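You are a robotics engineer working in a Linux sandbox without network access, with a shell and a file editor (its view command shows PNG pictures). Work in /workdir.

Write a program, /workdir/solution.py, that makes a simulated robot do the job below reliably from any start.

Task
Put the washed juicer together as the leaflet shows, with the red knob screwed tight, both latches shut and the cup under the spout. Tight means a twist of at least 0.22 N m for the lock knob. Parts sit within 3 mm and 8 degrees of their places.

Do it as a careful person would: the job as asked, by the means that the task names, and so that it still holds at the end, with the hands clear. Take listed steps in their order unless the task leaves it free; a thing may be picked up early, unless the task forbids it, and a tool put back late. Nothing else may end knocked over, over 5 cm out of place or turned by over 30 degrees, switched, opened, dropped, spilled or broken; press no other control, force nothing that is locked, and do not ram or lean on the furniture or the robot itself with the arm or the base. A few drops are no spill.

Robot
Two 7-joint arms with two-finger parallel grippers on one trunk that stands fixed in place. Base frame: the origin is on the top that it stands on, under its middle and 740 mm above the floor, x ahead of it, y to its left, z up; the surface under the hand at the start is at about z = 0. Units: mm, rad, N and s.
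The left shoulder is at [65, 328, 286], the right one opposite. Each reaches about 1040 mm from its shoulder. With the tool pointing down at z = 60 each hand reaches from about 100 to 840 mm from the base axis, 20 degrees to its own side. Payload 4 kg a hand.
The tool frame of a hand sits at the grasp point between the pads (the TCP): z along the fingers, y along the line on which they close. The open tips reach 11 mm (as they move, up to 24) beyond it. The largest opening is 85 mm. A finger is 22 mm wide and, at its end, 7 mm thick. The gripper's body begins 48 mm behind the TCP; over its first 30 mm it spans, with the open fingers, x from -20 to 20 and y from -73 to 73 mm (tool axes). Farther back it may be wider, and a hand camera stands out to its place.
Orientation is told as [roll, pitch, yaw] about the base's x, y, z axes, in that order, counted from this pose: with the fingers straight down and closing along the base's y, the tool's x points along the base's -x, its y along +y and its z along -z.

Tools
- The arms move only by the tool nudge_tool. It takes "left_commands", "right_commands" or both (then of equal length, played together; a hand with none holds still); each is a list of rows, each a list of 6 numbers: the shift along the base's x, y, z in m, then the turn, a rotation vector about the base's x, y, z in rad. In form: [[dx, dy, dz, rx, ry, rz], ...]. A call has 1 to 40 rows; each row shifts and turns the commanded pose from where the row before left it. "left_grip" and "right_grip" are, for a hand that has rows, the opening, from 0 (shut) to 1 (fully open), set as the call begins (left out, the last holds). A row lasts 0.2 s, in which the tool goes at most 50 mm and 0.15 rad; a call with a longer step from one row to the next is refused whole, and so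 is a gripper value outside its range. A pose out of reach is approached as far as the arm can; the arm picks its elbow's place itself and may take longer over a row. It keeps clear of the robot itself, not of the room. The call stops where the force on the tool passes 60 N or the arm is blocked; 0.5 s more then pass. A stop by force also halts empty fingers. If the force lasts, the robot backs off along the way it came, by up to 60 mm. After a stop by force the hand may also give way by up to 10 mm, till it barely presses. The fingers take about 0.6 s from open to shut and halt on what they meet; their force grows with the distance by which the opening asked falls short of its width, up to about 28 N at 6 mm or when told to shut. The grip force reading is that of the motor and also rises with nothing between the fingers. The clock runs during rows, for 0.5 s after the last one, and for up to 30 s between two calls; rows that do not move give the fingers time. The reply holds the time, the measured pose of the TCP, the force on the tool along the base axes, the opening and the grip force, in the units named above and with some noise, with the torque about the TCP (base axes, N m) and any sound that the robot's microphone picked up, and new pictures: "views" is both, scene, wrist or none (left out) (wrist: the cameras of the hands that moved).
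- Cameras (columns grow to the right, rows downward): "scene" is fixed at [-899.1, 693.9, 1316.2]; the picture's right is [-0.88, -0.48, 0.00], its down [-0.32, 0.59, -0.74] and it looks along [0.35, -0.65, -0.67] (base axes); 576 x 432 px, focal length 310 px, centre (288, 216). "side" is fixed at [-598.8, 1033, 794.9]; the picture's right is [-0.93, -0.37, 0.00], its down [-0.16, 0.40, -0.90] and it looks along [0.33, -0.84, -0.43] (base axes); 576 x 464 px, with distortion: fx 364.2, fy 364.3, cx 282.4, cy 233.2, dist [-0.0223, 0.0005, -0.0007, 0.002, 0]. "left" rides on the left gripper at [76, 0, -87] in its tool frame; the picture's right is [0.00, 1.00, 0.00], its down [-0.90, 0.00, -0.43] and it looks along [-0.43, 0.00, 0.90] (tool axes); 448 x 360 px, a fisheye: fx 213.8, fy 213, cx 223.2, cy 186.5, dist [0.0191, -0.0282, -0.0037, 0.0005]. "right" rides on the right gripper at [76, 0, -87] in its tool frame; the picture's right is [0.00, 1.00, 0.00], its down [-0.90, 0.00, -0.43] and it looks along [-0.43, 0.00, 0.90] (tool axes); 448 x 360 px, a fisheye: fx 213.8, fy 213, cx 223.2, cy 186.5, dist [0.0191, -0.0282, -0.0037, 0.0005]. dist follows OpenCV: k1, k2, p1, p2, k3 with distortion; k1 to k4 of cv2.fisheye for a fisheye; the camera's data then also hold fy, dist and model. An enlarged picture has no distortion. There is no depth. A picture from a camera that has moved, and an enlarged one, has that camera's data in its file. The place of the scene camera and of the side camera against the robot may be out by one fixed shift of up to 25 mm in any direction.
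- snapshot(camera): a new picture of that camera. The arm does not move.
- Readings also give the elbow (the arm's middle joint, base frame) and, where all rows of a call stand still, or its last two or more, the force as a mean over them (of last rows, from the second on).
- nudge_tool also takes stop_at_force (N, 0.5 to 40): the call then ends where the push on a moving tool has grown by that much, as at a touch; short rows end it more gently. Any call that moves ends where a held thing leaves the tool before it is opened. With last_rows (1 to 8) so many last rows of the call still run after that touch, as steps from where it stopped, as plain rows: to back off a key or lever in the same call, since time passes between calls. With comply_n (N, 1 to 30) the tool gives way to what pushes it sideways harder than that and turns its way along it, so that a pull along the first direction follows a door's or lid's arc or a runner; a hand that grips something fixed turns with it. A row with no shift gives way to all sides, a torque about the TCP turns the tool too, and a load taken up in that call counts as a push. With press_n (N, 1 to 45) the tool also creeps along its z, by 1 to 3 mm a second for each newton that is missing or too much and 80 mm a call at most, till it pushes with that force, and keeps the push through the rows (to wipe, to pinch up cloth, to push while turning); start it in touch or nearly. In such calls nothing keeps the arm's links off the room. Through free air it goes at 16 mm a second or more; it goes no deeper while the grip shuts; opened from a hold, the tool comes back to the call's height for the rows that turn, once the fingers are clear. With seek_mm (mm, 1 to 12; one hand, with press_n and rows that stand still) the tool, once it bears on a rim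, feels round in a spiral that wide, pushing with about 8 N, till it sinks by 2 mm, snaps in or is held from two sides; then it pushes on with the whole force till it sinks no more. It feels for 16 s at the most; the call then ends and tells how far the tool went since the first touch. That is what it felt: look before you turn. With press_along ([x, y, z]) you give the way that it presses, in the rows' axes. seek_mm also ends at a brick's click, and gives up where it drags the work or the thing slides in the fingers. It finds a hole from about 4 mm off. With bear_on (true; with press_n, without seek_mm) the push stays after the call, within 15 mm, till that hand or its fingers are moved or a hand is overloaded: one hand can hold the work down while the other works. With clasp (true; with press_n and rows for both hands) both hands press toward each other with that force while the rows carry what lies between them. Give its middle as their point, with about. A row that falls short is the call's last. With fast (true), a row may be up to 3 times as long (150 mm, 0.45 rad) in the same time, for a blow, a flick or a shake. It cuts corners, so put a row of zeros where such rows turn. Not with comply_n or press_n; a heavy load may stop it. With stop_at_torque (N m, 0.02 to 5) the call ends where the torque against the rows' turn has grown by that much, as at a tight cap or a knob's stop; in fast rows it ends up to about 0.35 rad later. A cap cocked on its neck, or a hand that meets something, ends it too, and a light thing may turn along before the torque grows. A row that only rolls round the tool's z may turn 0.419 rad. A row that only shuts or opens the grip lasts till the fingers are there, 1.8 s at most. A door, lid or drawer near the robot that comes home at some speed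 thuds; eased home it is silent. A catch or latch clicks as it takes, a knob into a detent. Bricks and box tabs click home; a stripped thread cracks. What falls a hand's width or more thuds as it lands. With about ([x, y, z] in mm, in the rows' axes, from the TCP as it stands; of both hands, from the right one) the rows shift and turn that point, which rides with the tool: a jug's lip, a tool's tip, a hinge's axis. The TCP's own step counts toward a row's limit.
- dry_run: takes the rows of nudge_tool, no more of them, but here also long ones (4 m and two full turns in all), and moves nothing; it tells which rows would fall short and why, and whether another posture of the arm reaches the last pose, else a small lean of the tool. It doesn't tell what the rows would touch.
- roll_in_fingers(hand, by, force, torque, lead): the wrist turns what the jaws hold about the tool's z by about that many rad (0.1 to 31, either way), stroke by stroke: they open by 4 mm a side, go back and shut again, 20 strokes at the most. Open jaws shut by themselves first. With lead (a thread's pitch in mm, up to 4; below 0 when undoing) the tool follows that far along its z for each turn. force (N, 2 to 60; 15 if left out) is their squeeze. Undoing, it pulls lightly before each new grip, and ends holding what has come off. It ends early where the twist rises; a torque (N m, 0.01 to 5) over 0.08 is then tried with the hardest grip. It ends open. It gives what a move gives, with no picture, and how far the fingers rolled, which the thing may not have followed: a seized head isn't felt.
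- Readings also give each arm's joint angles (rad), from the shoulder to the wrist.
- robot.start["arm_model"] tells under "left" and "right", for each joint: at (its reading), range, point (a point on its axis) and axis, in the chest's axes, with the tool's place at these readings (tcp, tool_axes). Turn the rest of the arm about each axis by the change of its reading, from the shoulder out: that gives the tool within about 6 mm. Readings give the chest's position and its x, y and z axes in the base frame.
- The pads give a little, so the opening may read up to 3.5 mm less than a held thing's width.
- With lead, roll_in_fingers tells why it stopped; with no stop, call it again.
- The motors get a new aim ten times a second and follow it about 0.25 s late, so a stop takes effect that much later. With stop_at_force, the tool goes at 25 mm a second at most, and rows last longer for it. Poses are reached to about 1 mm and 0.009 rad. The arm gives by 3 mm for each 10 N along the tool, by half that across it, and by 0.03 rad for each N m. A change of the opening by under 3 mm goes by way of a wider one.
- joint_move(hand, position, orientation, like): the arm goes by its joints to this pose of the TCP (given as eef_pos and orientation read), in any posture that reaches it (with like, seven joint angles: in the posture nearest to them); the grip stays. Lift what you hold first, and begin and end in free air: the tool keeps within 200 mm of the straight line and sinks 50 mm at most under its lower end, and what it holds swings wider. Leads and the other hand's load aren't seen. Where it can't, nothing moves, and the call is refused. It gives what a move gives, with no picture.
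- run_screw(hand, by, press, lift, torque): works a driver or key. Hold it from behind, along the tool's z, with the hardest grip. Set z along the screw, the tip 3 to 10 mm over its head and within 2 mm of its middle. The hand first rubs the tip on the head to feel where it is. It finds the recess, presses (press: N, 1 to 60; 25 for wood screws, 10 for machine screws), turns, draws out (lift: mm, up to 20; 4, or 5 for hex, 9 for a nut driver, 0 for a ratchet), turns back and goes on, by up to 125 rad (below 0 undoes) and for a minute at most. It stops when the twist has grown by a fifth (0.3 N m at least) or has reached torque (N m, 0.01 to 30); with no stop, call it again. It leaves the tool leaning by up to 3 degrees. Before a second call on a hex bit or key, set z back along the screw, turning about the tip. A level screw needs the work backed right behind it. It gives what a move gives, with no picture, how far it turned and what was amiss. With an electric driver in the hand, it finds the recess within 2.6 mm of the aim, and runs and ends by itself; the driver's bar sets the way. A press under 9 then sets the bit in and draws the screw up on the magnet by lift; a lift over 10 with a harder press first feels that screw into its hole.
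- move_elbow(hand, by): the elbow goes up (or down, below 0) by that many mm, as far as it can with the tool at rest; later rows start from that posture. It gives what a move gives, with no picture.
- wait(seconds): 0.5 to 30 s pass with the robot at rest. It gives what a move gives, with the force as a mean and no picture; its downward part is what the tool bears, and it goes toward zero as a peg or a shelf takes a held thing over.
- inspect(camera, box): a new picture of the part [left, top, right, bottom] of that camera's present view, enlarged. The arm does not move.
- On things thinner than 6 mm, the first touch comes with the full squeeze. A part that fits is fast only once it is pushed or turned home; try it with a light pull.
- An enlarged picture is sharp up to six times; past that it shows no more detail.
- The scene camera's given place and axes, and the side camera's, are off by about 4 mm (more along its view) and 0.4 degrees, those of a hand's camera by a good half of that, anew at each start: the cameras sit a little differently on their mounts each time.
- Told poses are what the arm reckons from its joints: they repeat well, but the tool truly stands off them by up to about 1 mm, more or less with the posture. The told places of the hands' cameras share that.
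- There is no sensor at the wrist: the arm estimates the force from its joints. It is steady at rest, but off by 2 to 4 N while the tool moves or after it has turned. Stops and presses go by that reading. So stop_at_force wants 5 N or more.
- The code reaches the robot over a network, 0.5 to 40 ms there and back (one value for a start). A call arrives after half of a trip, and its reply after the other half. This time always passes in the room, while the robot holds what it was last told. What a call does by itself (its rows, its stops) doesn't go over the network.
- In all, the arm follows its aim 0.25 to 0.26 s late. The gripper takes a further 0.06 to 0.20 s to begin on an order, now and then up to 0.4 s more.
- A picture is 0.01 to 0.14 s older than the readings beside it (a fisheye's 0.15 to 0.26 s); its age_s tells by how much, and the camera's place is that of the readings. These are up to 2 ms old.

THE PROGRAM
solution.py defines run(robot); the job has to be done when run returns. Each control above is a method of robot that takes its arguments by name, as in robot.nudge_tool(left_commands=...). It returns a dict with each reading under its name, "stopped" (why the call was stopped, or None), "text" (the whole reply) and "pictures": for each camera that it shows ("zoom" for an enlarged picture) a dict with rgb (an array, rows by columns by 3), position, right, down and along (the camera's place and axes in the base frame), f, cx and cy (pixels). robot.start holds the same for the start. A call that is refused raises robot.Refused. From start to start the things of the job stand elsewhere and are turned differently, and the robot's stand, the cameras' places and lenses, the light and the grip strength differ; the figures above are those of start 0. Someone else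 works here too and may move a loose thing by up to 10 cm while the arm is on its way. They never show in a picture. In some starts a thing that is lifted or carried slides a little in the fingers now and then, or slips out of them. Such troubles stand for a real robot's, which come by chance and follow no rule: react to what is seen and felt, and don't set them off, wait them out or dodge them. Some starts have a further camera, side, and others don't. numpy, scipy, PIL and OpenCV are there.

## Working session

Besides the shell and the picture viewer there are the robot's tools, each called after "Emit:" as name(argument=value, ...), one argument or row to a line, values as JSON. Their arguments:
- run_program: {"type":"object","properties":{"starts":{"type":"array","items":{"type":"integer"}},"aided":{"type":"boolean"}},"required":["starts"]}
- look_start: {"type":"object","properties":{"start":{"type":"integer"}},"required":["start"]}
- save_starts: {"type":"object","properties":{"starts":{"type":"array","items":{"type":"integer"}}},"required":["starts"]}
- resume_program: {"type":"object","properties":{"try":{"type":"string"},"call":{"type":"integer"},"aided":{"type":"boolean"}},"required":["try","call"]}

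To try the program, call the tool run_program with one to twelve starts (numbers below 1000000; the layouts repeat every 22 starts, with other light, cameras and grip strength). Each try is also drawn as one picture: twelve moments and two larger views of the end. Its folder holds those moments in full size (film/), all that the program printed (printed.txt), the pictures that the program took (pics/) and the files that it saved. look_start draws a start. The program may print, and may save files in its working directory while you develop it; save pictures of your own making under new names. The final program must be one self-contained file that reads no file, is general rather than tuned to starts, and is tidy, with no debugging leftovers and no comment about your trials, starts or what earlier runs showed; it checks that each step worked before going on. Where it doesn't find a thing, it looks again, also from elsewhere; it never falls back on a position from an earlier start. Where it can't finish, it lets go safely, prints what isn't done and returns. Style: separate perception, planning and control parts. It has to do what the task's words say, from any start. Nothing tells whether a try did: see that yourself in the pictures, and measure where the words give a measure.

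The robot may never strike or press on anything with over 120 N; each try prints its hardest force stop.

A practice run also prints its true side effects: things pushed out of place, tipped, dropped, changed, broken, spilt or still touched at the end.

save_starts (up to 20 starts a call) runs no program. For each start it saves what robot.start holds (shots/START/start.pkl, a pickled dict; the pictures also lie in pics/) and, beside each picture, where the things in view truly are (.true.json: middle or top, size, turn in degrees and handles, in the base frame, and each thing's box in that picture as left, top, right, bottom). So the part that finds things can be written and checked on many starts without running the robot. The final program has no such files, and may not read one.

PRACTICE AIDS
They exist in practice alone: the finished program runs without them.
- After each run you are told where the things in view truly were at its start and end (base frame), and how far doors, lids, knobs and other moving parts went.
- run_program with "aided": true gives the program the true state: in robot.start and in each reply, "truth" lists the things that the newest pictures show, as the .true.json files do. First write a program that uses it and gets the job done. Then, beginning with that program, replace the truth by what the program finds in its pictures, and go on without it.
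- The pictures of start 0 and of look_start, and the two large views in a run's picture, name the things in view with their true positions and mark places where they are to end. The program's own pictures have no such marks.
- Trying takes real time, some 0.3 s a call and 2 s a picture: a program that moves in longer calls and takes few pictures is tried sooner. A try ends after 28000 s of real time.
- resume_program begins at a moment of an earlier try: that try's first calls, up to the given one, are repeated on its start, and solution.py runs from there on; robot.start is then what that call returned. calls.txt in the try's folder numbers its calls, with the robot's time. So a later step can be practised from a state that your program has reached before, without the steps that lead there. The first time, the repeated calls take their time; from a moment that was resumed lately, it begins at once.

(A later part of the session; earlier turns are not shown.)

View /workdir/view/a.png

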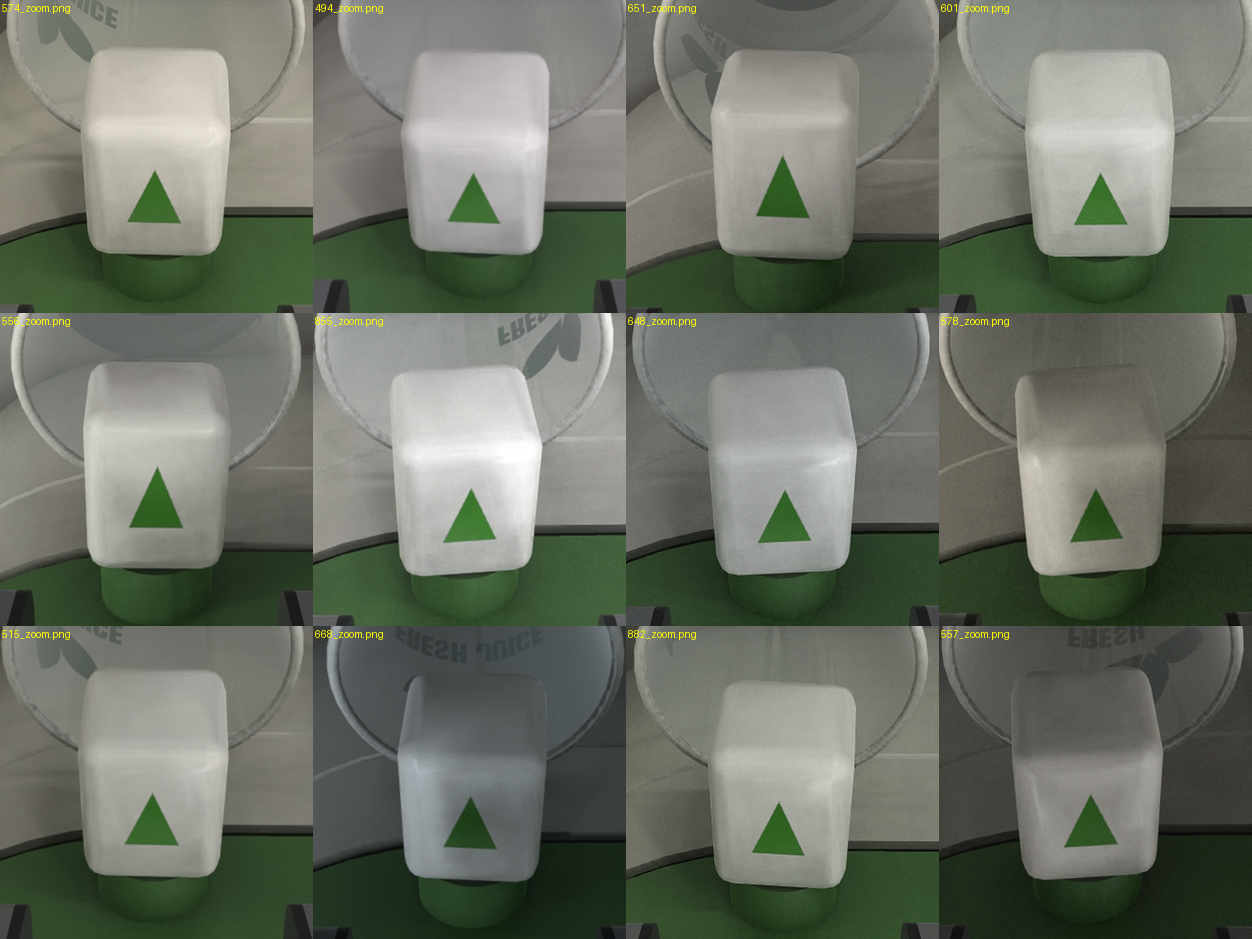

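View /workdir/runs/037_start174/film.png

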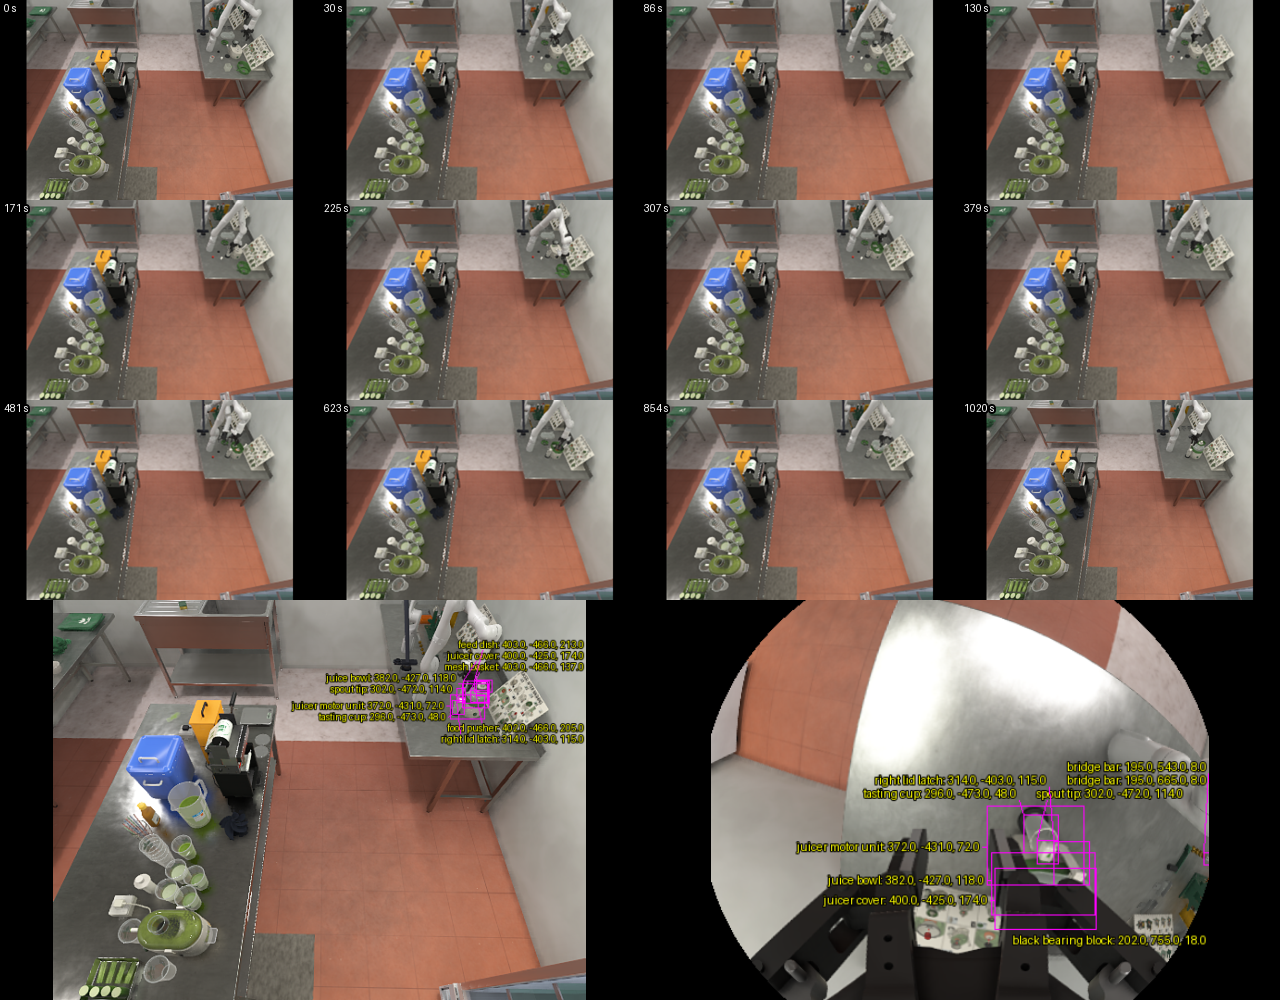

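View /workdir/runs/037_start175/film.png

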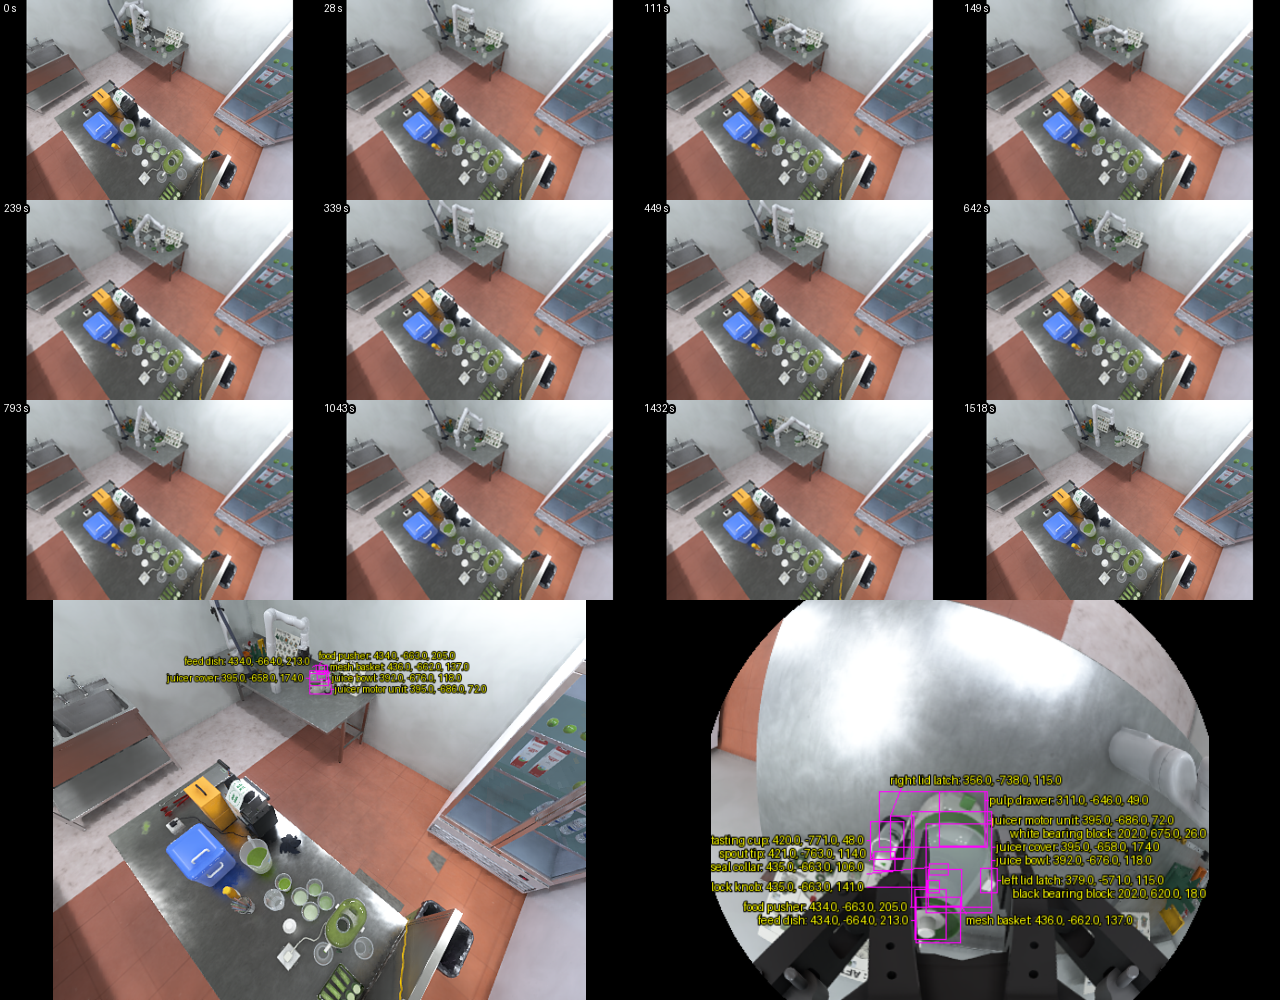

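```bash
cd /workdir/runs/037_start175; head -c 1500 calls.txt; echo; grep -n "left" calls.txt | cut -c1-220 | head -150
```

```text
1 3.8 s joint_move
2 6.5 s joint_move
3 8.2 s joint_move
4 11.8 s joint_move
5 12.6 s nudge_tool
6 12.6 s inspect
7 12.6 s inspect
8 14.9 s joint_move
9 15.6 s nudge_tool
10 15.6 s inspect
11 15.7 s inspect
12 19.0 s joint_move
13 19.7 s nudge_tool
14 19.7 s inspect
15 19.8 s inspect
16 22.1 s joint_move
17 22.9 s nudge_tool
18 22.9 s inspect
19 22.9 s inspect
20 27.9 s joint_move
21 30.1 s joint_move
22 34.6 s joint_move
23 35.3 s nudge_tool
24 35.3 s inspect
25 35.3 s inspect
26 38.6 s joint_move
27 39.4 s nudge_tool
28 39.4 s inspect
29 39.4 s inspect
30 42.0 s joint_move
31 42.7 s nudge_tool
32 42.7 s inspect
33 42.8 s inspect
34 44.6 s joint_move
35 45.4 s nudge_tool
36 45.4 s inspect
37 45.4 s inspect
38 81.0 s joint_move
39 81.7 s nudge_tool
40 81.8 s inspect
41 81.8 s inspect
42 88.7 s joint_move
43 89.5 s nudge_tool
44 89.5 s inspect
45 89.5 s inspect
46 96.4 s joint_move
47 97.2 s nudge_tool
48 97.2 s inspect
49 97.2 s inspect
50 111.3 s joint_move
51 112.6 s nudge_tool
52 112.6 s inspect
53 112.8 s inspect
54 114.6 s nudge_tool
55 114.6 s inspect
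56 115.9 s nudge_tool
57 117.2 s nudge_tool
58 118.3 s nudge_tool
59 121.5 s joint_move
60 122.7 s nudge_tool
61 123.4 s nudge_tool
62 123.4 s inspect
63 123.4 s inspect
64 125.8 s joint_move
65 126.6 s nudge_tool
66 126.6 s inspect
67 126.6 s inspect
68 139.3 s joint_move
69 140.1 s nudge_tool
70 140.1 s inspect
71 149.5 s joint_move
72 150.2 s nudge_tool
73 150.2 s inspect
74 156.2 s joint_move
75 156.9 s nudge_tool
76 1
```

```bash
cd /workdir; wc -l solution.py; grep -n "^def \|^class \|    def " solution.py
```

```text
2761 solution.py
30:def other_hand(name):
34:def unit(v):
39:def wrap(angle, period=2 * math.pi):
43:def rot(vector):
47:def rotvec(matrix):
51:def axis_turns(axis, angles):
58:def frame(position=(0, 0, 0), rotation=None):
66:def shift(x=0.0, y=0.0, z=0.0):
70:def turn(x=0.0, y=0.0, z=0.0):
74:def upright(x, y, z=0.0, yaw=0.0):
78:def inverse(pose):
82:def apply(pose, points):
86:def yaw_of(pose):
90:def tilt_of(pose):
94:def is_upright(pose):
98:def gap(a, b):
103:def slid(before, after):
108:def between(a, b, share):
113:def tool_frame(position, along, closing):
120:def polar(radius, angle, z=0.0):
132:def stadium(radius, length=0.0):
140:def hexagon(flats, corners=6):
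146:def rounded(half_x, half_y, radius):
153:def ring(outline, z):
157:def cap(points):
174:def ball_triangles(balls):
182:class Shape:
185:    def __init__(self, triangles, opaque, edges, normals, sharp):
191:    def loft(cls, rings, hollow=False, clear=False, smooth=False):
216:    def lathe(cls, profile, length=0.0, **kind):
220:    def prism(cls, outline, low, high, **kind):
224:    def box(cls, x, y, z, **kind):
228:    def pebble(cls, centre, size, radius):
237:    def __add__(self, other):
241:    def moved(self, pose):
245:    def showing(self, test):
250:    def plain(self):
253:    def centre_of_weight(self):
257:    def solid(self, pose):
261:    def outline(self, eye):
267:    def skin(self, spacing=3.0):
290:def finger_reach(opening):
296:def hand_boxes(opening):
301:    def block(x, y, z):
304:    def link(a, b, half_width, half_thickness):
326:def hand_shape(opening, boxes=None, margin=0.0):
343:def pinches(centre, closing, width, bite, floor, spare=26.0, cost=0.0, leans=LEANS, along=-UP):
359:def across(height, width, bite, floor, angles=ALL_ROUND[:12], **more):
364:def makeshift(grasps):
369:def waist(height, width, bite, angles=ALL_ROUND[:12]):
377:def rests_of(shape, period):
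397:class Part:
414:    def __init__(self, name, shape, grasps=(), mate=None, seat=(0, 0, 0), period=2 * math.pi, hover=0.0, mouth=0.0,
429:    def look_alikes(self, pose):
434:    def turns(self):
439:def motor_shape():
440:    def wall(radius):
454:def bowl_shape():
464:def cover_shape():
472:def cup_shape():
478:def drawer_shape():
484:def coupling_shape():
490:def basket_shape():
496:def tip_shape():
502:def knob_shape():
569:def latch_pose(side, angle):
581:def camera_pose(picture):
587:class View:
590:    def __init__(self, picture, mount=None, blockers=None):
600:    def tone(self):
604:    def pose(self):
608:    def eye(self):
611:    def local(self, points):
614:    def pixels(self, local):
617:    def project(self, points):
620:    def inside(self, pixels, margin=3):
623:    def scale(self, point):
627:    def hidden(self, points, triangles, slack=0.8):
649:    def covered(self, triangles):
659:    def tint(self, triangles):
668:    def field(self, blur):
677:def lookup(image, pixels):
685:class Trace:
688:    def __init__(self, view, shape, pose, others=None, step=4.0, most=700):
707:    def __len__(self):
710:    def drawn(self, poses):
718:    def response(self, poses, blur=0):
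725:    def measure(self, pose, reach):
742:    def support(self, pose, within=1.3):
748:def twist(vector):
752:def fit(views, shape, pose, loose, others=None, reaches=(5, 3, 2, 1.5), about=None, mount_loose=None, step=4.0):
789:def agreement(views, shape, pose, others=None):
801:def grid(counts):
805:def likely_poses(views, shape, pose, span, swing, others, about, keep=3):
814:    def poses(moves):
819:    def merit(moves, step):
845:def locate(views, shape, pose, span, swing, loose, others=None, about=None, enough=SURE):
864:def level_edges(view, known):
881:def top_edges(shape):
893:class Overview:
896:    def __init__(self, views, low, high, known):
902:    def level(self, number):
914:    def candidates(self, shape, period, most, yaws=None):
940:    def clutter(self, known):
951:def unlikeness(seen, tint):
957:def locate_resting(view, part, pose, span, others):
965:def tinted(view, part, found):
977:def dented(view, part, found):
989:def evidence(found):
994:def keyed(view, part, pose, others):
1003:def recognise(views, part, start, others):
1020:def scrutinise(views, part, pose, others):
1022:    def weighed(start):
1027:    def best_of(options):
1037:def footprint(shape, pose):
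1041:def search(overview, part, rest, things, plausible, yaws=None, is_fixture=lambda found: False):
1063:def locate_held(view, part, pose, tool):
1076:def locate_hanging(view, seat, others):
1087:def locate_seated(views, part, seat, others):
1115:class Arm:
1118:    def __init__(self, start, hand):
1132:    def forward(self, postures):
1141:    def bearing(self, point):
1144:    def postures(self, tools):
1166:    def balls(self, tools, elbows):
1178:    def room(self, tools, elbows, obstacles):
1184:    def options(self, tools, obstacles):
1196:def ball_gap(these, those):
1206:def hand_clearance(tools, opening, cloud, enough=FAR_ENOUGH):
1227:def box_corners(opening):
1232:def hand_corners(tools, opening):
1238:def glide(poses, step=12.0):
1248:class Scene:
1251:    def __init__(self, arms):
1260:    def put(self, part, pose):
1263:    def take(self, part):
1267:    def pose(self, part):
1270:    def put_latch(self, side, angle):
1275:    def assembly_shape(self):
1281:    def move(self, part, pose):
1288:    def all_but(self, names):
1291:    def solids(self, about, without):
1296:    def seats(self, part):
1301:    def nearest_seat(self, part, pose):
1306:    def loose(self):
1310:    def sweep(self, part):
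1315:    def footprints(self):
1318:    def mark_out_table(self):
1323:    def is_table(self, spot, margin):
1326:    def cloud(self, about, reach, without=None, spacing=3.0):
1335:    def obstacles(self, hand):
1339:    def reach(self, hand, tools):
1348:    def posture_before(self, hand, tools):
1354:    def room(self, tools, opening):
1359:    def clearance(self, tools, opening, cloud, enough=FAR_ENOUGH):
1362:    def rest_pose(self, hand):
1367:    def rest_balls(self, hand):
1372:class Transit:
1375:    def __init__(self, scene, hand, start, goal, opening, load, berth):
1382:    def clearance(self, tools):
1390:    def is_free(self, tools):
1396:    def way(self, posture, last_posture):
1407:    def runs_straight(self, start, end):
1418:def way_length(way):
1423:def ways(arm, start, goal, roll):
1464:def tightness(clearance):
1468:def best_opening(scene, tools, grasp, spares, around):
1481:def backed(tool, distances):
1485:def way_out(tool, far):
1491:def letting_go(scene, grasp, target, lead, around):
1503:def fallen_grasps(part, pose):
1517:def likeness(grasp, other):
1522:class Handling:
1525:    def __init__(self, scene, part, pose, failed=()):
1545:    def pick(self, index, way):
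1556:    def picks(self, most):
1569:    def scraping(self, poses, tree):
1575:    def best(self, targets, leads, fitting=False):
1607:    def relay(self, finish):
1627:def free_spots(scene, part, origin, hand=None):
1652:def plan_step(scene, part, failed=()):
1672:    def finish(handling):
1684:def plan_clearing(scene, part):
1696:def plan_set_down(scene, hand, origin, part, grasp):
1718:def interlocks(part, given):
1735:def meeting_pose(scene, giver, given, taken):
1756:def plan_righting(scene, part, failed):
1771:def plan_levelling(scene):
1785:def plan_latch(scene, side):
1809:def station(x, y, yaw=math.pi / 2):
1815:def plan_viewpoints(scene, part):
1834:def survey_rounds(near=None):
1855:class Mishap(Exception):
1859:class Stopped(Mishap):
1862:    def __init__(self, hand):
1866:class Lost(Exception):
1870:def rows_along(poses, step, spin):
1881:class Hand:
1884:    def __init__(self, robot, name):
1892:    def read(self, reply):
1903:    def nudge(self, rows, opening=None, **options):
1912:    def grip(self, opening):
1915:    def clasp(self, width, squeeze):
1921:    def ease_off(self, width):
1926:    def wait(self, seconds):
1929:    def follow(self, poses, step=42.0, spin=0.135, opening=None, **options):
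1938:    def go(self, pose, step=25.0, within=0.45, **options):
1949:    def swing(self, pose, posture):
1961:    def press(self, direction, force, rows=5, **options):
1964:    def roll(self, by, torque, lead):
1970:    def holding_at(self, pose):
1974:    def picture(self, middle, half):
1989:    def look(self, points, margin):
2004:class Arms:
2007:    def __init__(self, robot):
2013:    def busy(self):
2016:    def balls(self, hand):
2019:    def use(self, name):
2026:    def park(self, hand):
2032:    def hold_still(self, hand):
2042:    def leave_alone(self, hand):
2052:    def travel(self, hand, goal, opening=None, onward=()):
2070:    def advance(self, hand, transit, way):
2083:    def unwind(self, hand, angle):
2089:    def swing_over(self, hand, goal, posture):
2107:class Lookout:
2108:    def __init__(self, arms):
2113:    def ready(self, name):
2120:    def past_arms(self, hand, view):
2128:    def look(self, hand, points, margin):
2131:    def scan(self, stations):
2143:    def overview(self, views, without=()):
2148:    def survey(self, near=None):
2166:    def seek_juicer(self, views):
2182:    def seek_parts(self, views, least):
2193:    def seek_part(self, overview, part, least):
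2211:    def plausible(self, part, pose):
2219:    def is_fixture(self, part, found):
2227:    def doubt(self, part):
2232:    def seek_leaflets(self, overview):
2242:    def revisit(self, views, parts):
2254:    def calibrate(self, hand):
2282:    def look_round(self, hand, part):
2293:    def sight(self, hand, part, span):
2309:    def examine(self, part):
2325:    def sight_assembly(self, hand, points, margin):
2339:    def sight_seat(self, hand, part):
2348:    def sight_load(self, hand):
2357:    def is_home(self, hand, part):
2372:    def tip_is_level(self, hand, limit):
2385:    def is_shut(self, hand, side):
2411:class Job:
2412:    def __init__(self, robot):
2419:    def take(self, part, pick):
2439:    def check_load(self, hand):
2443:    def seize(self, hand, part, grasp, tool):
2452:    def let_go(self, hand, opening, far=False):
2463:    def carry(self, hand, place):
2468:    def set_down(self, hand, place):
2478:    def hand_over(self, giver, meeting):
2499:    def aim(self, hand, place):
2513:    def lead_in(self, hand, lead, seat):
2524:    def push_in(self, hand, lead, seat, feeling):
2535:        def short():
2547:    def fit_in(self, hand, place):
2567:    def take_again(self, hand, part, grasp):
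2573:    def centre_cup(self, hand, grasp, opening):
2586:    def pull_out(self, hand, lead, seat):
2593:    def screw(self, hand, seat):
2602:    def unscrew(self, hand):
2613:    def get_ready(self):
2619:    def assemble(self, part):
2636:    def has_come_home(self, part):
2643:    def carry_out(self, part, move):
2656:    def level_tip(self):
2680:    def shut_latch(self, side):
2700:    def steps(self):
2712:    def free_hand(self):
2723:    def achieve(self, step):
2739:    def work(self):
2749:    def withdraw(self):
2760:def run(robot):
```

```bash
cd /workdir; sed -n 1855,2105p solution.py
```

```text
class Mishap(Exception):
    """Something did not go as planned; another try may work."""


class Stopped(Mishap):
    """A hand met something on its way."""

    def __init__(self, hand):
        super().__init__(f"the {hand.name} hand met something")


class Lost(Exception):
    """The job cannot be finished."""


def rows_along(poses, step, spin):
    """Rows through the poses, of up to `step` mm and `spin` rad each, that start and end gently."""
    marks = np.cumsum([0] + [max(distance / step, angle / spin, 1e-9) for distance, angle in map(gap, poses, poses[1:])])
    shares = np.ones(1) if marks[-1] <= 1 else np.r_[0.5, np.ones(math.ceil(marks[-1]) - 1), 0.5]
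    places = np.interp(np.cumsum(shares) / shares.sum() * marks[-1], marks, np.arange(len(poses)))
    index = np.minimum(places.astype(int), len(poses) - 2)
    stops = [poses[0]] + [between(poses[k], poses[k + 1], place - k) for k, place in zip(index, places)]
    return [[*map(float, (b[:3, 3] - a[:3, 3]) / 1000), *map(float, rotvec(b[:3, :3] @ a[:3, :3].T))]
            for a, b in zip(stops, stops[1:])]


class Hand:
    """One arm with its gripper and its camera."""

    def __init__(self, robot, name):
        self.robot, self.name = robot, name
        self.load = None
        self.mount, self.calibrated = np.eye(4), False
        self.read(robot.start)
        self.lens = robot.start["pictures"][name]
        self.camera = inverse(self.tool) @ camera_pose(self.lens)

    def read(self, reply):
        own = {key[len(self.name) + 1:]: value for key, value in reply.items() if key.startswith(self.name + "_")}
        self.tool = frame(own["eef_pos"], Rotation.from_euler("xyz", own["orientation"]).as_matrix() @ TOOL_DOWN)
        self.posture, self.elbow = np.array(own["joint angles"]), np.array(own["elbow"])
        self.width, self.grip_force = own["width"], own["grip_force"]
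        self.stopped, self.heard = reply.get("stopped") or "", str(reply.get("heard") or "")
        if self.load is not None and ("left the tool" in self.stopped or self.width < self.load.grasp.width / 3
                                      or self.grip_force < LEAST_HOLD / 3):
            part, self.load = self.load.part, None
            raise Mishap(f"the {part.name} slipped out of the fingers")

    def nudge(self, rows, opening=None, **options):
        if opening is not None:
            options[f"{self.name}_grip"] = float(np.clip(opening / FULL_OPENING, 0, 1))
        try:
            reply = self.robot.nudge_tool(**{f"{self.name}_commands": rows}, **options)
        except self.robot.Refused as refusal:
            raise Mishap(f"the robot refused a move: {refusal}") from refusal
        self.read(reply)

    def grip(self, opening):
        self.nudge([STILL], opening)

    def clasp(self, width, squeeze):
        """Shuts the fingers by `squeeze` past the width of a thing, and by a little more if that gives no hold."""
        self.grip(width - squeeze)
        if self.grip_force < LEAST_HOLD:
            self.grip(width - squeeze - 3.1)

    def ease_off(self, width):
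        """Takes the squeeze off by steps, so that a thing that hangs loosely is not set swinging."""
        for opening in (width - 2.7, width + 0.5):
            self.grip(opening)

    def wait(self, seconds):
        self.read(self.robot.wait(seconds=seconds))

    def follow(self, poses, step=42.0, spin=0.135, opening=None, **options):
        """Runs through the poses; tells whether nothing stopped the hand."""
        rows = rows_along([self.tool, *poses], step, spin)
        for k in range(0, len(rows), ROWS_PER_CALL):
            self.nudge(rows[k:k + ROWS_PER_CALL], None if k else opening, **options)
            if self.stopped:
                return False
        return True

    def go(self, pose, step=25.0, within=0.45, **options):
        """Moves straight to the pose and corrects what is left over."""
        for _ in range(3):
            distance, angle = gap(self.tool, pose)
            if distance < within and angle < within / 60:
                break
            if not self.follow([pose], step, 0.11, **options):
                raise Stopped(self)
        if gap(self.tool, pose)[0] > 4:
            raise Mishap(f"the {self.name} hand falls short of its aim")

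    def swing(self, pose, posture):
        """Moves by the joints; tells whether the robot found a way."""
        orientation = Rotation.from_matrix(pose[:3, :3] @ TOOL_DOWN).as_euler("xyz")
        try:
            self.read(self.robot.joint_move(hand=self.name, position=pose[:3, 3].tolist(),
                                            orientation=orientation.tolist(), like=posture.tolist()))
        except self.robot.Refused:
            return False
        if self.stopped:
            raise Stopped(self)
        return True

    def press(self, direction, force, rows=5, **options):
        self.nudge([STILL] * rows, press_n=force, press_along=unit(direction).tolist(), **options)

    def roll(self, by, torque, lead):
        """Turns what is between the fingers, stroke by stroke; tells by how much."""
        reply = self.robot.roll_in_fingers(hand=self.name, by=by, force=15, torque=torque, lead=lead)
        self.read(reply)
        return abs(reply["fingers rolled"])

    def holding_at(self, pose):
        """The tool's pose that puts its load at `pose`."""
        return pose @ inverse(self.load.pose)

    def picture(self, middle, half):
        """An enlarged view of the square about `middle`, both given as tangents from the camera's axis."""
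        along = np.linspace(-half, half, 9)
        sides = middle + np.array([[(-half, t) for t in along], [(t, -half) for t in along],
                                   [(half, t) for t in along], [(t, half) for t in along]])
        off_axis = np.arctan(np.linalg.norm(sides, axis=-1, keepdims=True))
        bent = off_axis * np.polyval([*self.lens["dist"][::-1], 1], off_axis ** 2)
        pixels = unit(sides) * bent * (self.lens["f"], self.lens["fy"]) + (self.lens["cx"], self.lens["cy"])
        size = np.array(self.lens["rgb"].shape[1::-1])
        low = np.clip((pixels[0, :, 0].max(), pixels[1, :, 1].max()), 4, size - 28)
        high = np.clip((pixels[2, :, 0].min(), pixels[3, :, 1].min()), low + 24, size - 4)
        reply = self.robot.inspect(camera=self.name, box=np.r_[low, high].round().astype(int).tolist())
        fingers = hand_shape(round(min(self.width, FULL_OPENING)), 8, 0.8).solid(self.tool)
        return View(reply["pictures"]["zoom"], self.mount, fingers)

    def look(self, points, margin):
        """An enlarged view of the points and of all within `margin` of them."""
        local = apply(inverse(self.tool @ self.camera @ self.mount), np.reshape(points, (-1, 3)))
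        local = (local[:, None] + margin * np.vstack([np.eye(3), -np.eye(3)])).reshape(-1, 3)
        tangents = np.clip(local[:, :2] / np.maximum(local[:, 2:], 20), (-1.3, -1.15), (1.3, 0.9))
        return self.picture((tangents.min(0) + tangents.max(0)) / 2, max(np.ptp(tangents, axis=0).max() / 2, 0.1))


# ======================================================================================
# Control, part 2: moving both arms about
# ======================================================================================

BERTHS = (20, 12, 6)


class Arms:
    """Both hands. One works at a time, while the other waits aside."""

    def __init__(self, robot):
        self.hands = {name: Hand(robot, name) for name in HANDS}
        self.scene = Scene({name: Arm(robot.start, name) for name in HANDS})
        self.scene.idle = {name: self.balls(hand) for name, hand in self.hands.items()}

    @property
    def busy(self):
        return self.hands.get(self.scene.busy)

    def balls(self, hand):
        return self.scene.arms[hand.name].balls(hand.tool, hand.elbow)

    def use(self, name):
        """Gives the table over to one hand."""
        if self.scene.busy not in (None, name):
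            self.park(self.busy)
        self.scene.busy = name
        return self.hands[name]

    def park(self, hand):
        rest = self.scene.rest_pose(hand.name)
        if gap(hand.tool, rest)[0] > 5:
            self.travel(hand, rest)
        self.scene.idle[hand.name] = self.scene.rest_balls(hand.name)

    def hold_still(self, hand):
        """Leaves a hand where it is, with its load, for the other to work round; gives that other hand."""
        shape = hand_shape(round(hand.width))
        if hand.load is not None:
            shape += hand.load.part.shape.moved(hand.load.pose)
        self.scene.things["still hand"] = (shape, hand.tool)
        self.scene.idle[hand.name] = self.balls(hand)
        self.scene.busy = other_hand(hand.name)
        return self.busy

    def leave_alone(self, hand):
        """Parks a hand that has been working at the other one, which then has the table to itself."""
        staying = self.hands[other_hand(hand.name)]
        try:
            self.park(self.hold_still(staying))
        finally:
            self.scene.idle[hand.name] = self.balls(hand)
            self.scene.busy = staying.name
            del self.scene.things["still hand"]

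    def travel(self, hand, goal, opening=None, onward=()):
        """Takes the hand, with what it holds, through free air to the goal, from where it is to go `onward`."""
        last_posture = self.scene.posture_before(hand.name, [goal, *onward])
        if last_posture is None:
            raise Mishap(f"the {hand.name} hand cannot reach its goal")
        load = None if hand.load is None else apply(hand.load.pose, hand.load.part.shape.skin(8.0))
        for berth in BERTHS:
            transit = Transit(self.scene, hand.name, hand.tool, goal, hand.width, load, berth)
            way = transit.way(hand.posture, last_posture)
            if way:
                break
        else:
            self.swing_over(hand, goal, last_posture)
        self.advance(hand, transit, way or [])
        if opening is not None and abs(opening - hand.width) > 1.5:
            hand.grip(opening)
        hand.go(goal, within=2.0)

    def advance(self, hand, transit, way):
        """Goes along the way by the joints as far as they can run straight, else by rows.

        Where the robot refuses a joint move, it might make the next by a detour; so the rest goes by rows.
        """
        while way:
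            count = next((k for k in range(len(way), 0, -1) if transit.runs_straight((hand.tool, hand.posture), way[k - 1])), 0)
            if not count or not hand.swing(*way[count - 1]):
                count = len(way) if count else 3
                if not hand.follow([tool for tool, _ in way[:count]], 32, 0.11):
                    raise Stopped(hand)
            way = way[count:]

    def unwind(self, hand, angle):
        """Rolls the tool in place till the last joint is about back at `angle`, which also brings the elbow back."""
        roll = self.scene.arms[hand.name].signs[6] * (angle - hand.posture[6])
        if abs(roll) > 0.5:
            hand.follow([hand.tool @ turn(z=share * roll) for share in (0.35, 0.7, 1)])

    def swing_over(self, hand, goal, posture):
        """Goes high above everything, where no lower way is found."""
        start, end = (shift(z=max(0, 360 - pose[2, 3])) @ pose for pose in (hand.tool, goal))
        hand.follow([start], 30)
        above = self.scene.posture_before(hand.name, [end, goal])
        if not hand.swing(end, posture if above is None else above):
            raise Mishap(f"the {hand.name} hand finds no way")
        hand.follow([goal], 30)


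# ======================================================================================
# Control, part 3: looking, which keeps the scene up to date
# ======================================================================================

LARGE_FIRST = ((BOWL,), (DISH, BASKET, COVER, DRAWER, COLLAR, CUP), (PUSHER, KNOB, COUPLING, TIP))
FACING_THE_ROBOT = np.radians(np.arange(-114, -65, 1.5))
```

```bash
cd /workdir; sed -n 2405,2761p solution.py
```

```text
TIP_ROLL_LIMITS = np.radians(np.linspace(4, 7.5, 10))
SCREWING_CALLS = 7
THREAD_PITCH = 1.25
TIGHTENING_TORQUE, LEAST_TORQUE = 0.32, 0.26


class Job:
    def __init__(self, robot):
        self.arms = Arms(robot)
        self.scene, self.lookout = self.arms.scene, Lookout(self.arms)
        self.failed = collections.defaultdict(list)

    # ---- taking and leaving

    def take(self, part, pick):
        """Picks the part up; tells whether it stood as the plan had it."""
        scene, lookout = self.scene, self.lookout
        hand, grasp = lookout.ready(pick.hand), pick.grasp
        tool = scene.pose(part) @ grasp.tool
        self.arms.travel(hand, shift(*pick.lift) @ tool, pick.opening, [tool])
        lookout.look_round(hand, part)
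        above, around = hand.tool, scene.cloud(tool[:3, 3], 300, part.name)
        for span in (14, 6):
            tool = lookout.sight(hand, part, span) @ grasp.tool
            way_in = np.array([shift(*share * pick.lift) @ tool for share in (0.4, 0.2, 0.1, 0)])
            if gap(hand.tool, tool)[1] > 0.35 or scene.clearance(way_in, pick.opening, around).min() < 0.5:
                hand.go(above, within=2.0)
                return False
            hand.go(way_in[0], within=1.2)
        self.seize(hand, part, grasp, tool)
        hand.follow([shift(*pick.lift) @ tool], 18)
        self.check_load(hand)
        return True

    def check_load(self, hand):
        if not self.lookout.sight_load(hand):
            raise Mishap(f"the {hand.load.part.name} cannot be made out in the fingers")

    def seize(self, hand, part, grasp, tool):
        """Brings the open fingers round the part and shuts them."""
        hand.go(tool, 5, 0.8, stop_at_force=10)
        hand.clasp(grasp.width, part.squeeze)
        if not max(grasp.width - 5, 1.0) < hand.width < grasp.width + 3.5 or hand.grip_force < LEAST_HOLD:
            raise Mishap(f"the fingers missed the {part.name}")
        self.scene.take(part)
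        hand.load = Load(part, inverse(grasp.tool), grasp)

    def let_go(self, hand, opening, far=False):
        if hand.load is not None:
            (part, held, grasp), hand.load = hand.load, None
            self.scene.put(part, hand.tool @ held)
            if part is TIP:
                hand.ease_off(grasp.width)
        hand.grip(opening)
        way = way_out(hand.tool, far)
        hand.follow(way[1:-2], 10)
        hand.follow(way[-1:], 25)

    def carry(self, hand, place):
        """Takes the load to where its way into the place begins."""
        tools = [hand.holding_at(shift(*offset) @ place.target) for offset in (*place.lead, (0, 0, 0))]
        self.arms.travel(hand, tools[0], onward=tools[1:])

    def set_down(self, hand, place):
        part, _, grasp = hand.load
        self.carry(hand, place)
        doubt = 2 if self.lookout.sight_load(hand) else 25
        hand.follow([hand.holding_at(shift(z=8 + doubt) @ place.target)], 20)
        hand.follow([hand.holding_at(shift(z=1 - doubt) @ place.target)], 2, stop_at_force=7)
        self.let_go(hand, place.opening, not grasp.fits)
        self.scene.put(part, slid(place.target, self.scene.pose(part)))
        self.lookout.sight(hand, part, 8)

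    def hand_over(self, giver, meeting):
        """Passes the load to the other hand in the air. Whatever happens, one hand ends parked and empty."""
        arms, part = self.arms, giver.load.part
        arms.travel(giver, giver.holding_at(meeting.pose))
        self.check_load(giver)
        tool = giver.tool @ giver.load.pose @ meeting.grasp.tool
        leaving, opening = arms.hold_still(giver), meeting.opening
        try:
            arms.travel(leaving, tool @ shift(z=-HAND_OVER_RUN), opening, [tool])
            leaving.go(tool @ shift(z=-35), 12, 1.0, stop_at_force=10)
            self.seize(leaving, part, meeting.grasp, tool)
            leaving, opening = giver, meeting.release
        finally:
            leaving.load = None
            leaving.grip(opening)
            leaving.follow([leaving.tool @ shift(z=-HAND_OVER_RUN)], 15)
            arms.leave_alone(leaving)
        self.check_load(arms.busy)

    # ---- fitting

    def aim(self, hand, place):
        """Lines the load up above its seat; gives the seat."""
        part = hand.load.part
        for _ in range(3):
            self.check_load(hand)
            self.lookout.sight_seat(hand, part)
            seat = self.scene.nearest_seat(part, hand.tool @ hand.load.pose)
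            above = hand.holding_at(shift(*place.lead[0]) @ seat)
            distance, angle = gap(hand.tool, above)
            if distance < 4 and angle < 0.05:
                break
            hand.go(above, within=1.0)
        return seat

    def lead_in(self, hand, lead, seat):
        """Brings the load to just before its seat; tells whether it met nothing on the way."""
        part, tool = hand.load.part, hand.holding_at(seat)
        try:
            if len(lead) > 1:
                hand.go(shift(*lead[0]) @ tool, within=1.0)
            hand.go(shift(*lead[1] if len(lead) > 1 else UP * (part.thread + part.mouth + 4)) @ tool, 5, stop_at_force=12)
        except Stopped:
            return False
        return True

    def push_in(self, hand, lead, seat, feeling):
        """Presses the load into its seat, or onto the start of its thread; tells whether it went all the way."""
        part = hand.load.part
        tool = hand.holding_at(shift(z=part.thread) @ seat)
        if len(lead) > 1:
            inward = -unit(lead[1] * (1, 1, 0))
            hand.follow([shift(*(inward * 2 + UP * lead[1, 2])) @ tool], 3, stop_at_force=10)
        else:
            inward = -UP
            hand.follow([shift(z=-2 if part.push else -0.7) @ tool], 2, stop_at_force=9)

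        def short():
            return (tool[:3, 3] - hand.tool[:3, 3]) @ inward

        if feeling and short() > 2.5:
            hand.press(inward, 9, seek_mm=4)
        for _ in range(PRESSES if part.push else 0):
            before = short()
            hand.press(inward, part.push)
            if before - short() < 0.5 or short() < -3:
                break
        return short() < 4

    def fit_in(self, hand, place):
        """Puts the load into its seat, and takes it out for another try where it is not home."""
        part, _, grasp = hand.load
        self.carry(hand, place)
        for attempt in range(TRIES_AT_SEAT):
            seat = self.aim(hand, place) @ shift(DRAWER_OFFSETS[attempt] if part is DRAWER else 0)
            if self.lead_in(hand, place.lead, seat) and self.push_in(hand, place.lead, seat, attempt > 0):
                wrist = hand.posture[6]
                if part.thread:
                    self.screw(hand, seat)
                self.let_go(hand, place.opening)
                if self.lookout.is_home(hand, part) or (part is CUP and self.centre_cup(hand, grasp, place.opening)):
                    self.scene.assembly.append(part.name)
                    return self.arms.unwind(hand, wrist)
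                self.take_again(hand, part, grasp)
                if part.thread:
                    self.unscrew(hand)
            self.pull_out(hand, place.lead, seat)
        raise Mishap(f"the {part.name} does not go in")

    def take_again(self, hand, part, grasp):
        pose = self.scene.pose(part)
        tool = (slid(self.scene.nearest_seat(part, pose), pose) if part is TIP else pose) @ grasp.tool
        hand.go(shift(z=45) @ tool, within=1.0)
        self.seize(hand, part, grasp, tool)

    def centre_cup(self, hand, grasp, opening):
        """Shifts the cup, which nothing guides, from where it stands to its seat; tells whether it ends there."""
        for _ in range(TRIES_AT_SEAT):
            self.take_again(hand, CUP, grasp)
            tool = hand.holding_at(self.scene.nearest_seat(CUP, hand.tool @ hand.load.pose))
            hand.follow([shift(z=4) @ hand.tool], 3)
            hand.go(shift(z=4) @ tool)
            hand.follow([shift(z=-0.7) @ tool], 2, stop_at_force=9)
            self.let_go(hand, opening)
            if self.lookout.is_home(hand, CUP):
                return True
        return False

    def pull_out(self, hand, lead, seat):
        """Takes the load back along as much of the lead as it has come."""
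        tool = frame(hand.holding_at(seat)[:3, 3], hand.tool[:3, :3])
        behind = [offset for offset in lead[:0:-1] if tool[2, 3] + offset[2] > hand.tool[2, 3] - 5] + [lead[0]]
        if not hand.follow([shift(*offset) @ tool for offset in behind], 8):
            raise Mishap(f"the {hand.load.part.name} is stuck")

    def screw(self, hand, seat):
        part, hand.load = hand.load.part, None
        self.scene.put(part, seat)
        for call in range(SCREWING_CALLS):
            turned = hand.roll(31, TIGHTENING_TORQUE if call < SCREWING_CALLS - 2 else LEAST_TORQUE, THREAD_PITCH)
            if "twist" in hand.stopped and turned < 0.5:
                return
        raise Mishap(f"the {part.name} does not get tight")

    def unscrew(self, hand):
        load, hand.load = hand.load, None
        for _ in range(SCREWING_CALLS):
            hand.roll(-31, 2 * TIGHTENING_TORQUE, -THREAD_PITCH)
            if hand.width < load.grasp.width + 2:
                hand.load = load
                return
        raise Mishap(f"the {load.part.name} does not come off")

    # ---- the steps

    def get_ready(self):
        for name in HANDS:
            self.arms.park(self.arms.use(name))
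        self.lookout.survey()
        return True

    def assemble(self, part):
        """Takes one more move towards fitting the part; tells whether it is home."""
        scene = self.scene
        if part in self.lookout.upset:
            self.lookout.examine(part)
            if self.has_come_home(part):
                scene.assembly.append(part.name)
                return True
        move = plan_step(scene, part, self.failed[part])
        plan = plan_clearing(scene, part) if move is None else (part, move)
        if plan is None:
            scene.clutter = scene.clutter[:0]
            self.lookout.doubt(part)
            raise Mishap(f"there is no way to handle the {part.name}")
        self.carry_out(*plan)
        return part.name in scene.assembly

    def has_come_home(self, part):
        """Whether a part that was lost sits in its seat; the spout tip is pushed home in the next step."""
        pose = self.scene.pose(part)
        if part.thread or not is_upright(pose) or gap(pose, self.scene.nearest_seat(part, pose))[0] > 15:
            return False
        return self.lookout.is_home(self.arms.busy, part) or part is TIP

    def carry_out(self, part, move):
        pick, place, home, meeting = move
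        try:
            if self.take(part, pick):
                if meeting is not None:
                    self.lookout.upset.add(part)
                    self.hand_over(self.arms.busy, meeting)
                (self.fit_in if home else self.set_down)(self.arms.busy, place)
        except Mishap:
            self.failed[part].append(pick.grasp)
            self.lookout.upset.add(part)
            raise

    def level_tip(self):
        """Pinches the spout tip, which can roll on the spout, till it hangs level; tells whether it does."""
        scene, lookout = self.scene, self.lookout
        if TIP.name not in scene.assembly and not self.assemble(TIP):
            return False
        pick = plan_levelling(scene)
        if pick is None:
            raise Mishap("there is no way to reach the spout tip")
        hand, tool = lookout.ready(pick.hand), scene.seats(TIP)[0] @ pick.grasp.tool
        self.arms.travel(hand, shift(*pick.lift) @ tool, pick.opening, [tool])
        for limit in TIP_ROLL_LIMITS:
            if lookout.is_home(hand, TIP) and lookout.tip_is_level(hand, limit):
                return True
            seat = scene.seats(TIP)[0]
            tool = seat @ pick.grasp.tool
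            hand.go(shift(*0.4 * pick.lift) @ tool, within=1.0)
            hand.go(tool, 5, 0.5, stop_at_force=10)
            hand.grip(0)
            hand.press(-seat[:3, 0], 9)
            hand.ease_off(pick.grasp.width)
            hand.grip(pick.opening)
            hand.follow([shift(*share * pick.lift) @ tool for share in (0.4, 1)], 12)
        return False

    def shut_latch(self, side):
        """Pushes one latch home with the shut fingers; tells whether it took."""
        scene = self.scene
        plan = plan_latch(scene, side)
        if plan is None:
            raise Mishap("there is no way to reach the latch")
        hand, before = self.lookout.ready(plan[0]), scene.pose(MOTOR)
        self.arms.travel(hand, shift(z=60) @ before @ plan[1][0], 0, before @ plan[1][[0, -1]])
        self.lookout.sight_assembly(hand, apply(scene.pose(MOTOR), (0, 0, 180)), 70)
        tools = scene.pose(MOTOR) @ plan[1]
        hand.go(tools[0], 5, 1.0, stop_at_force=10)
        hand.follow(tools[1:], 3, stop_at_force=25)
        clicked = "click" in hand.heard
        hand.follow([shift(*12 * side * scene.pose(MOTOR)[:3, 0]) @ hand.tool], 6)
        hand.follow([shift(z=60) @ hand.tool], 25)
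        shut = self.lookout.is_shut(hand, side) or clicked
        if shut:
            scene.put_latch(side, 0.0)
        return shut

    def steps(self):
        """The leaflet's steps, each as its name and a call that tells whether it is done."""
        steps = [(f"fit the {part.name}", functools.partial(self.assemble, part)) for part in PARTS]
        latches = [(f"shut the latch {where}", functools.partial(self.shut_latch, side))
                   for side, where in ((1, "by the spout"), (-1, "opposite the spout"))]
        level = [("level the spout tip", self.level_tip)]
        after_tip, after_cover = PARTS.index(TIP) + 1, PARTS.index(COVER) + 1
        return ([("find the parts", self.get_ready)] + steps[:after_tip] + level + steps[after_tip:after_cover] + latches
                + steps[after_cover:] + level)

    # ---- the whole

    def free_hand(self):
        """Stands what the busy hand holds on the table, or opens it and backs off."""
        hand = self.arms.busy
        if hand.load is not None:
            part, held, grasp = hand.load
            place = plan_set_down(self.scene, hand.name, hand.tool[:3, 3], part, grasp._replace(tool=inverse(held)))
            if place is not None:
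                return self.set_down(hand, place)
            hand.follow([shift(z=-hand.tool[2, 3]) @ hand.tool], 5, stop_at_force=7)
        self.let_go(hand, hand.width + 10)

    def achieve(self, step):
        """Tries a step till it is done, and takes stock after each mishap."""
        trouble = None
        for _ in range(TRIES_PER_STEP):
            try:
                if trouble is not None:
                    self.free_hand()
                    self.lookout.survey(trouble)
                    trouble = None
                if step():
                    return
            except Mishap as mishap:
                print(f"Trying again: {mishap}.")
                trouble = self.arms.busy.tool[:3, 3]
        raise Lost("too many tries failed")

    def work(self):
        steps = self.steps()
        try:
            while steps:
                self.achieve(steps[0][1])
                del steps[0]
        except Lost as reason:
            print(f"Giving up, {reason}. Not done: {'; '.join(name for name, _ in steps)}.")
        self.withdraw()

    def withdraw(self):
        """Leaves the hands empty and clear of the work."""
        hand = self.arms.busy
        try:
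            if hand.load is not None:
                self.free_hand()
            self.arms.park(hand)
        except Mishap as mishap:
            print(f"The {hand.name} hand could not withdraw: {mishap}.")


def run(robot):
    Job(robot).work()
```

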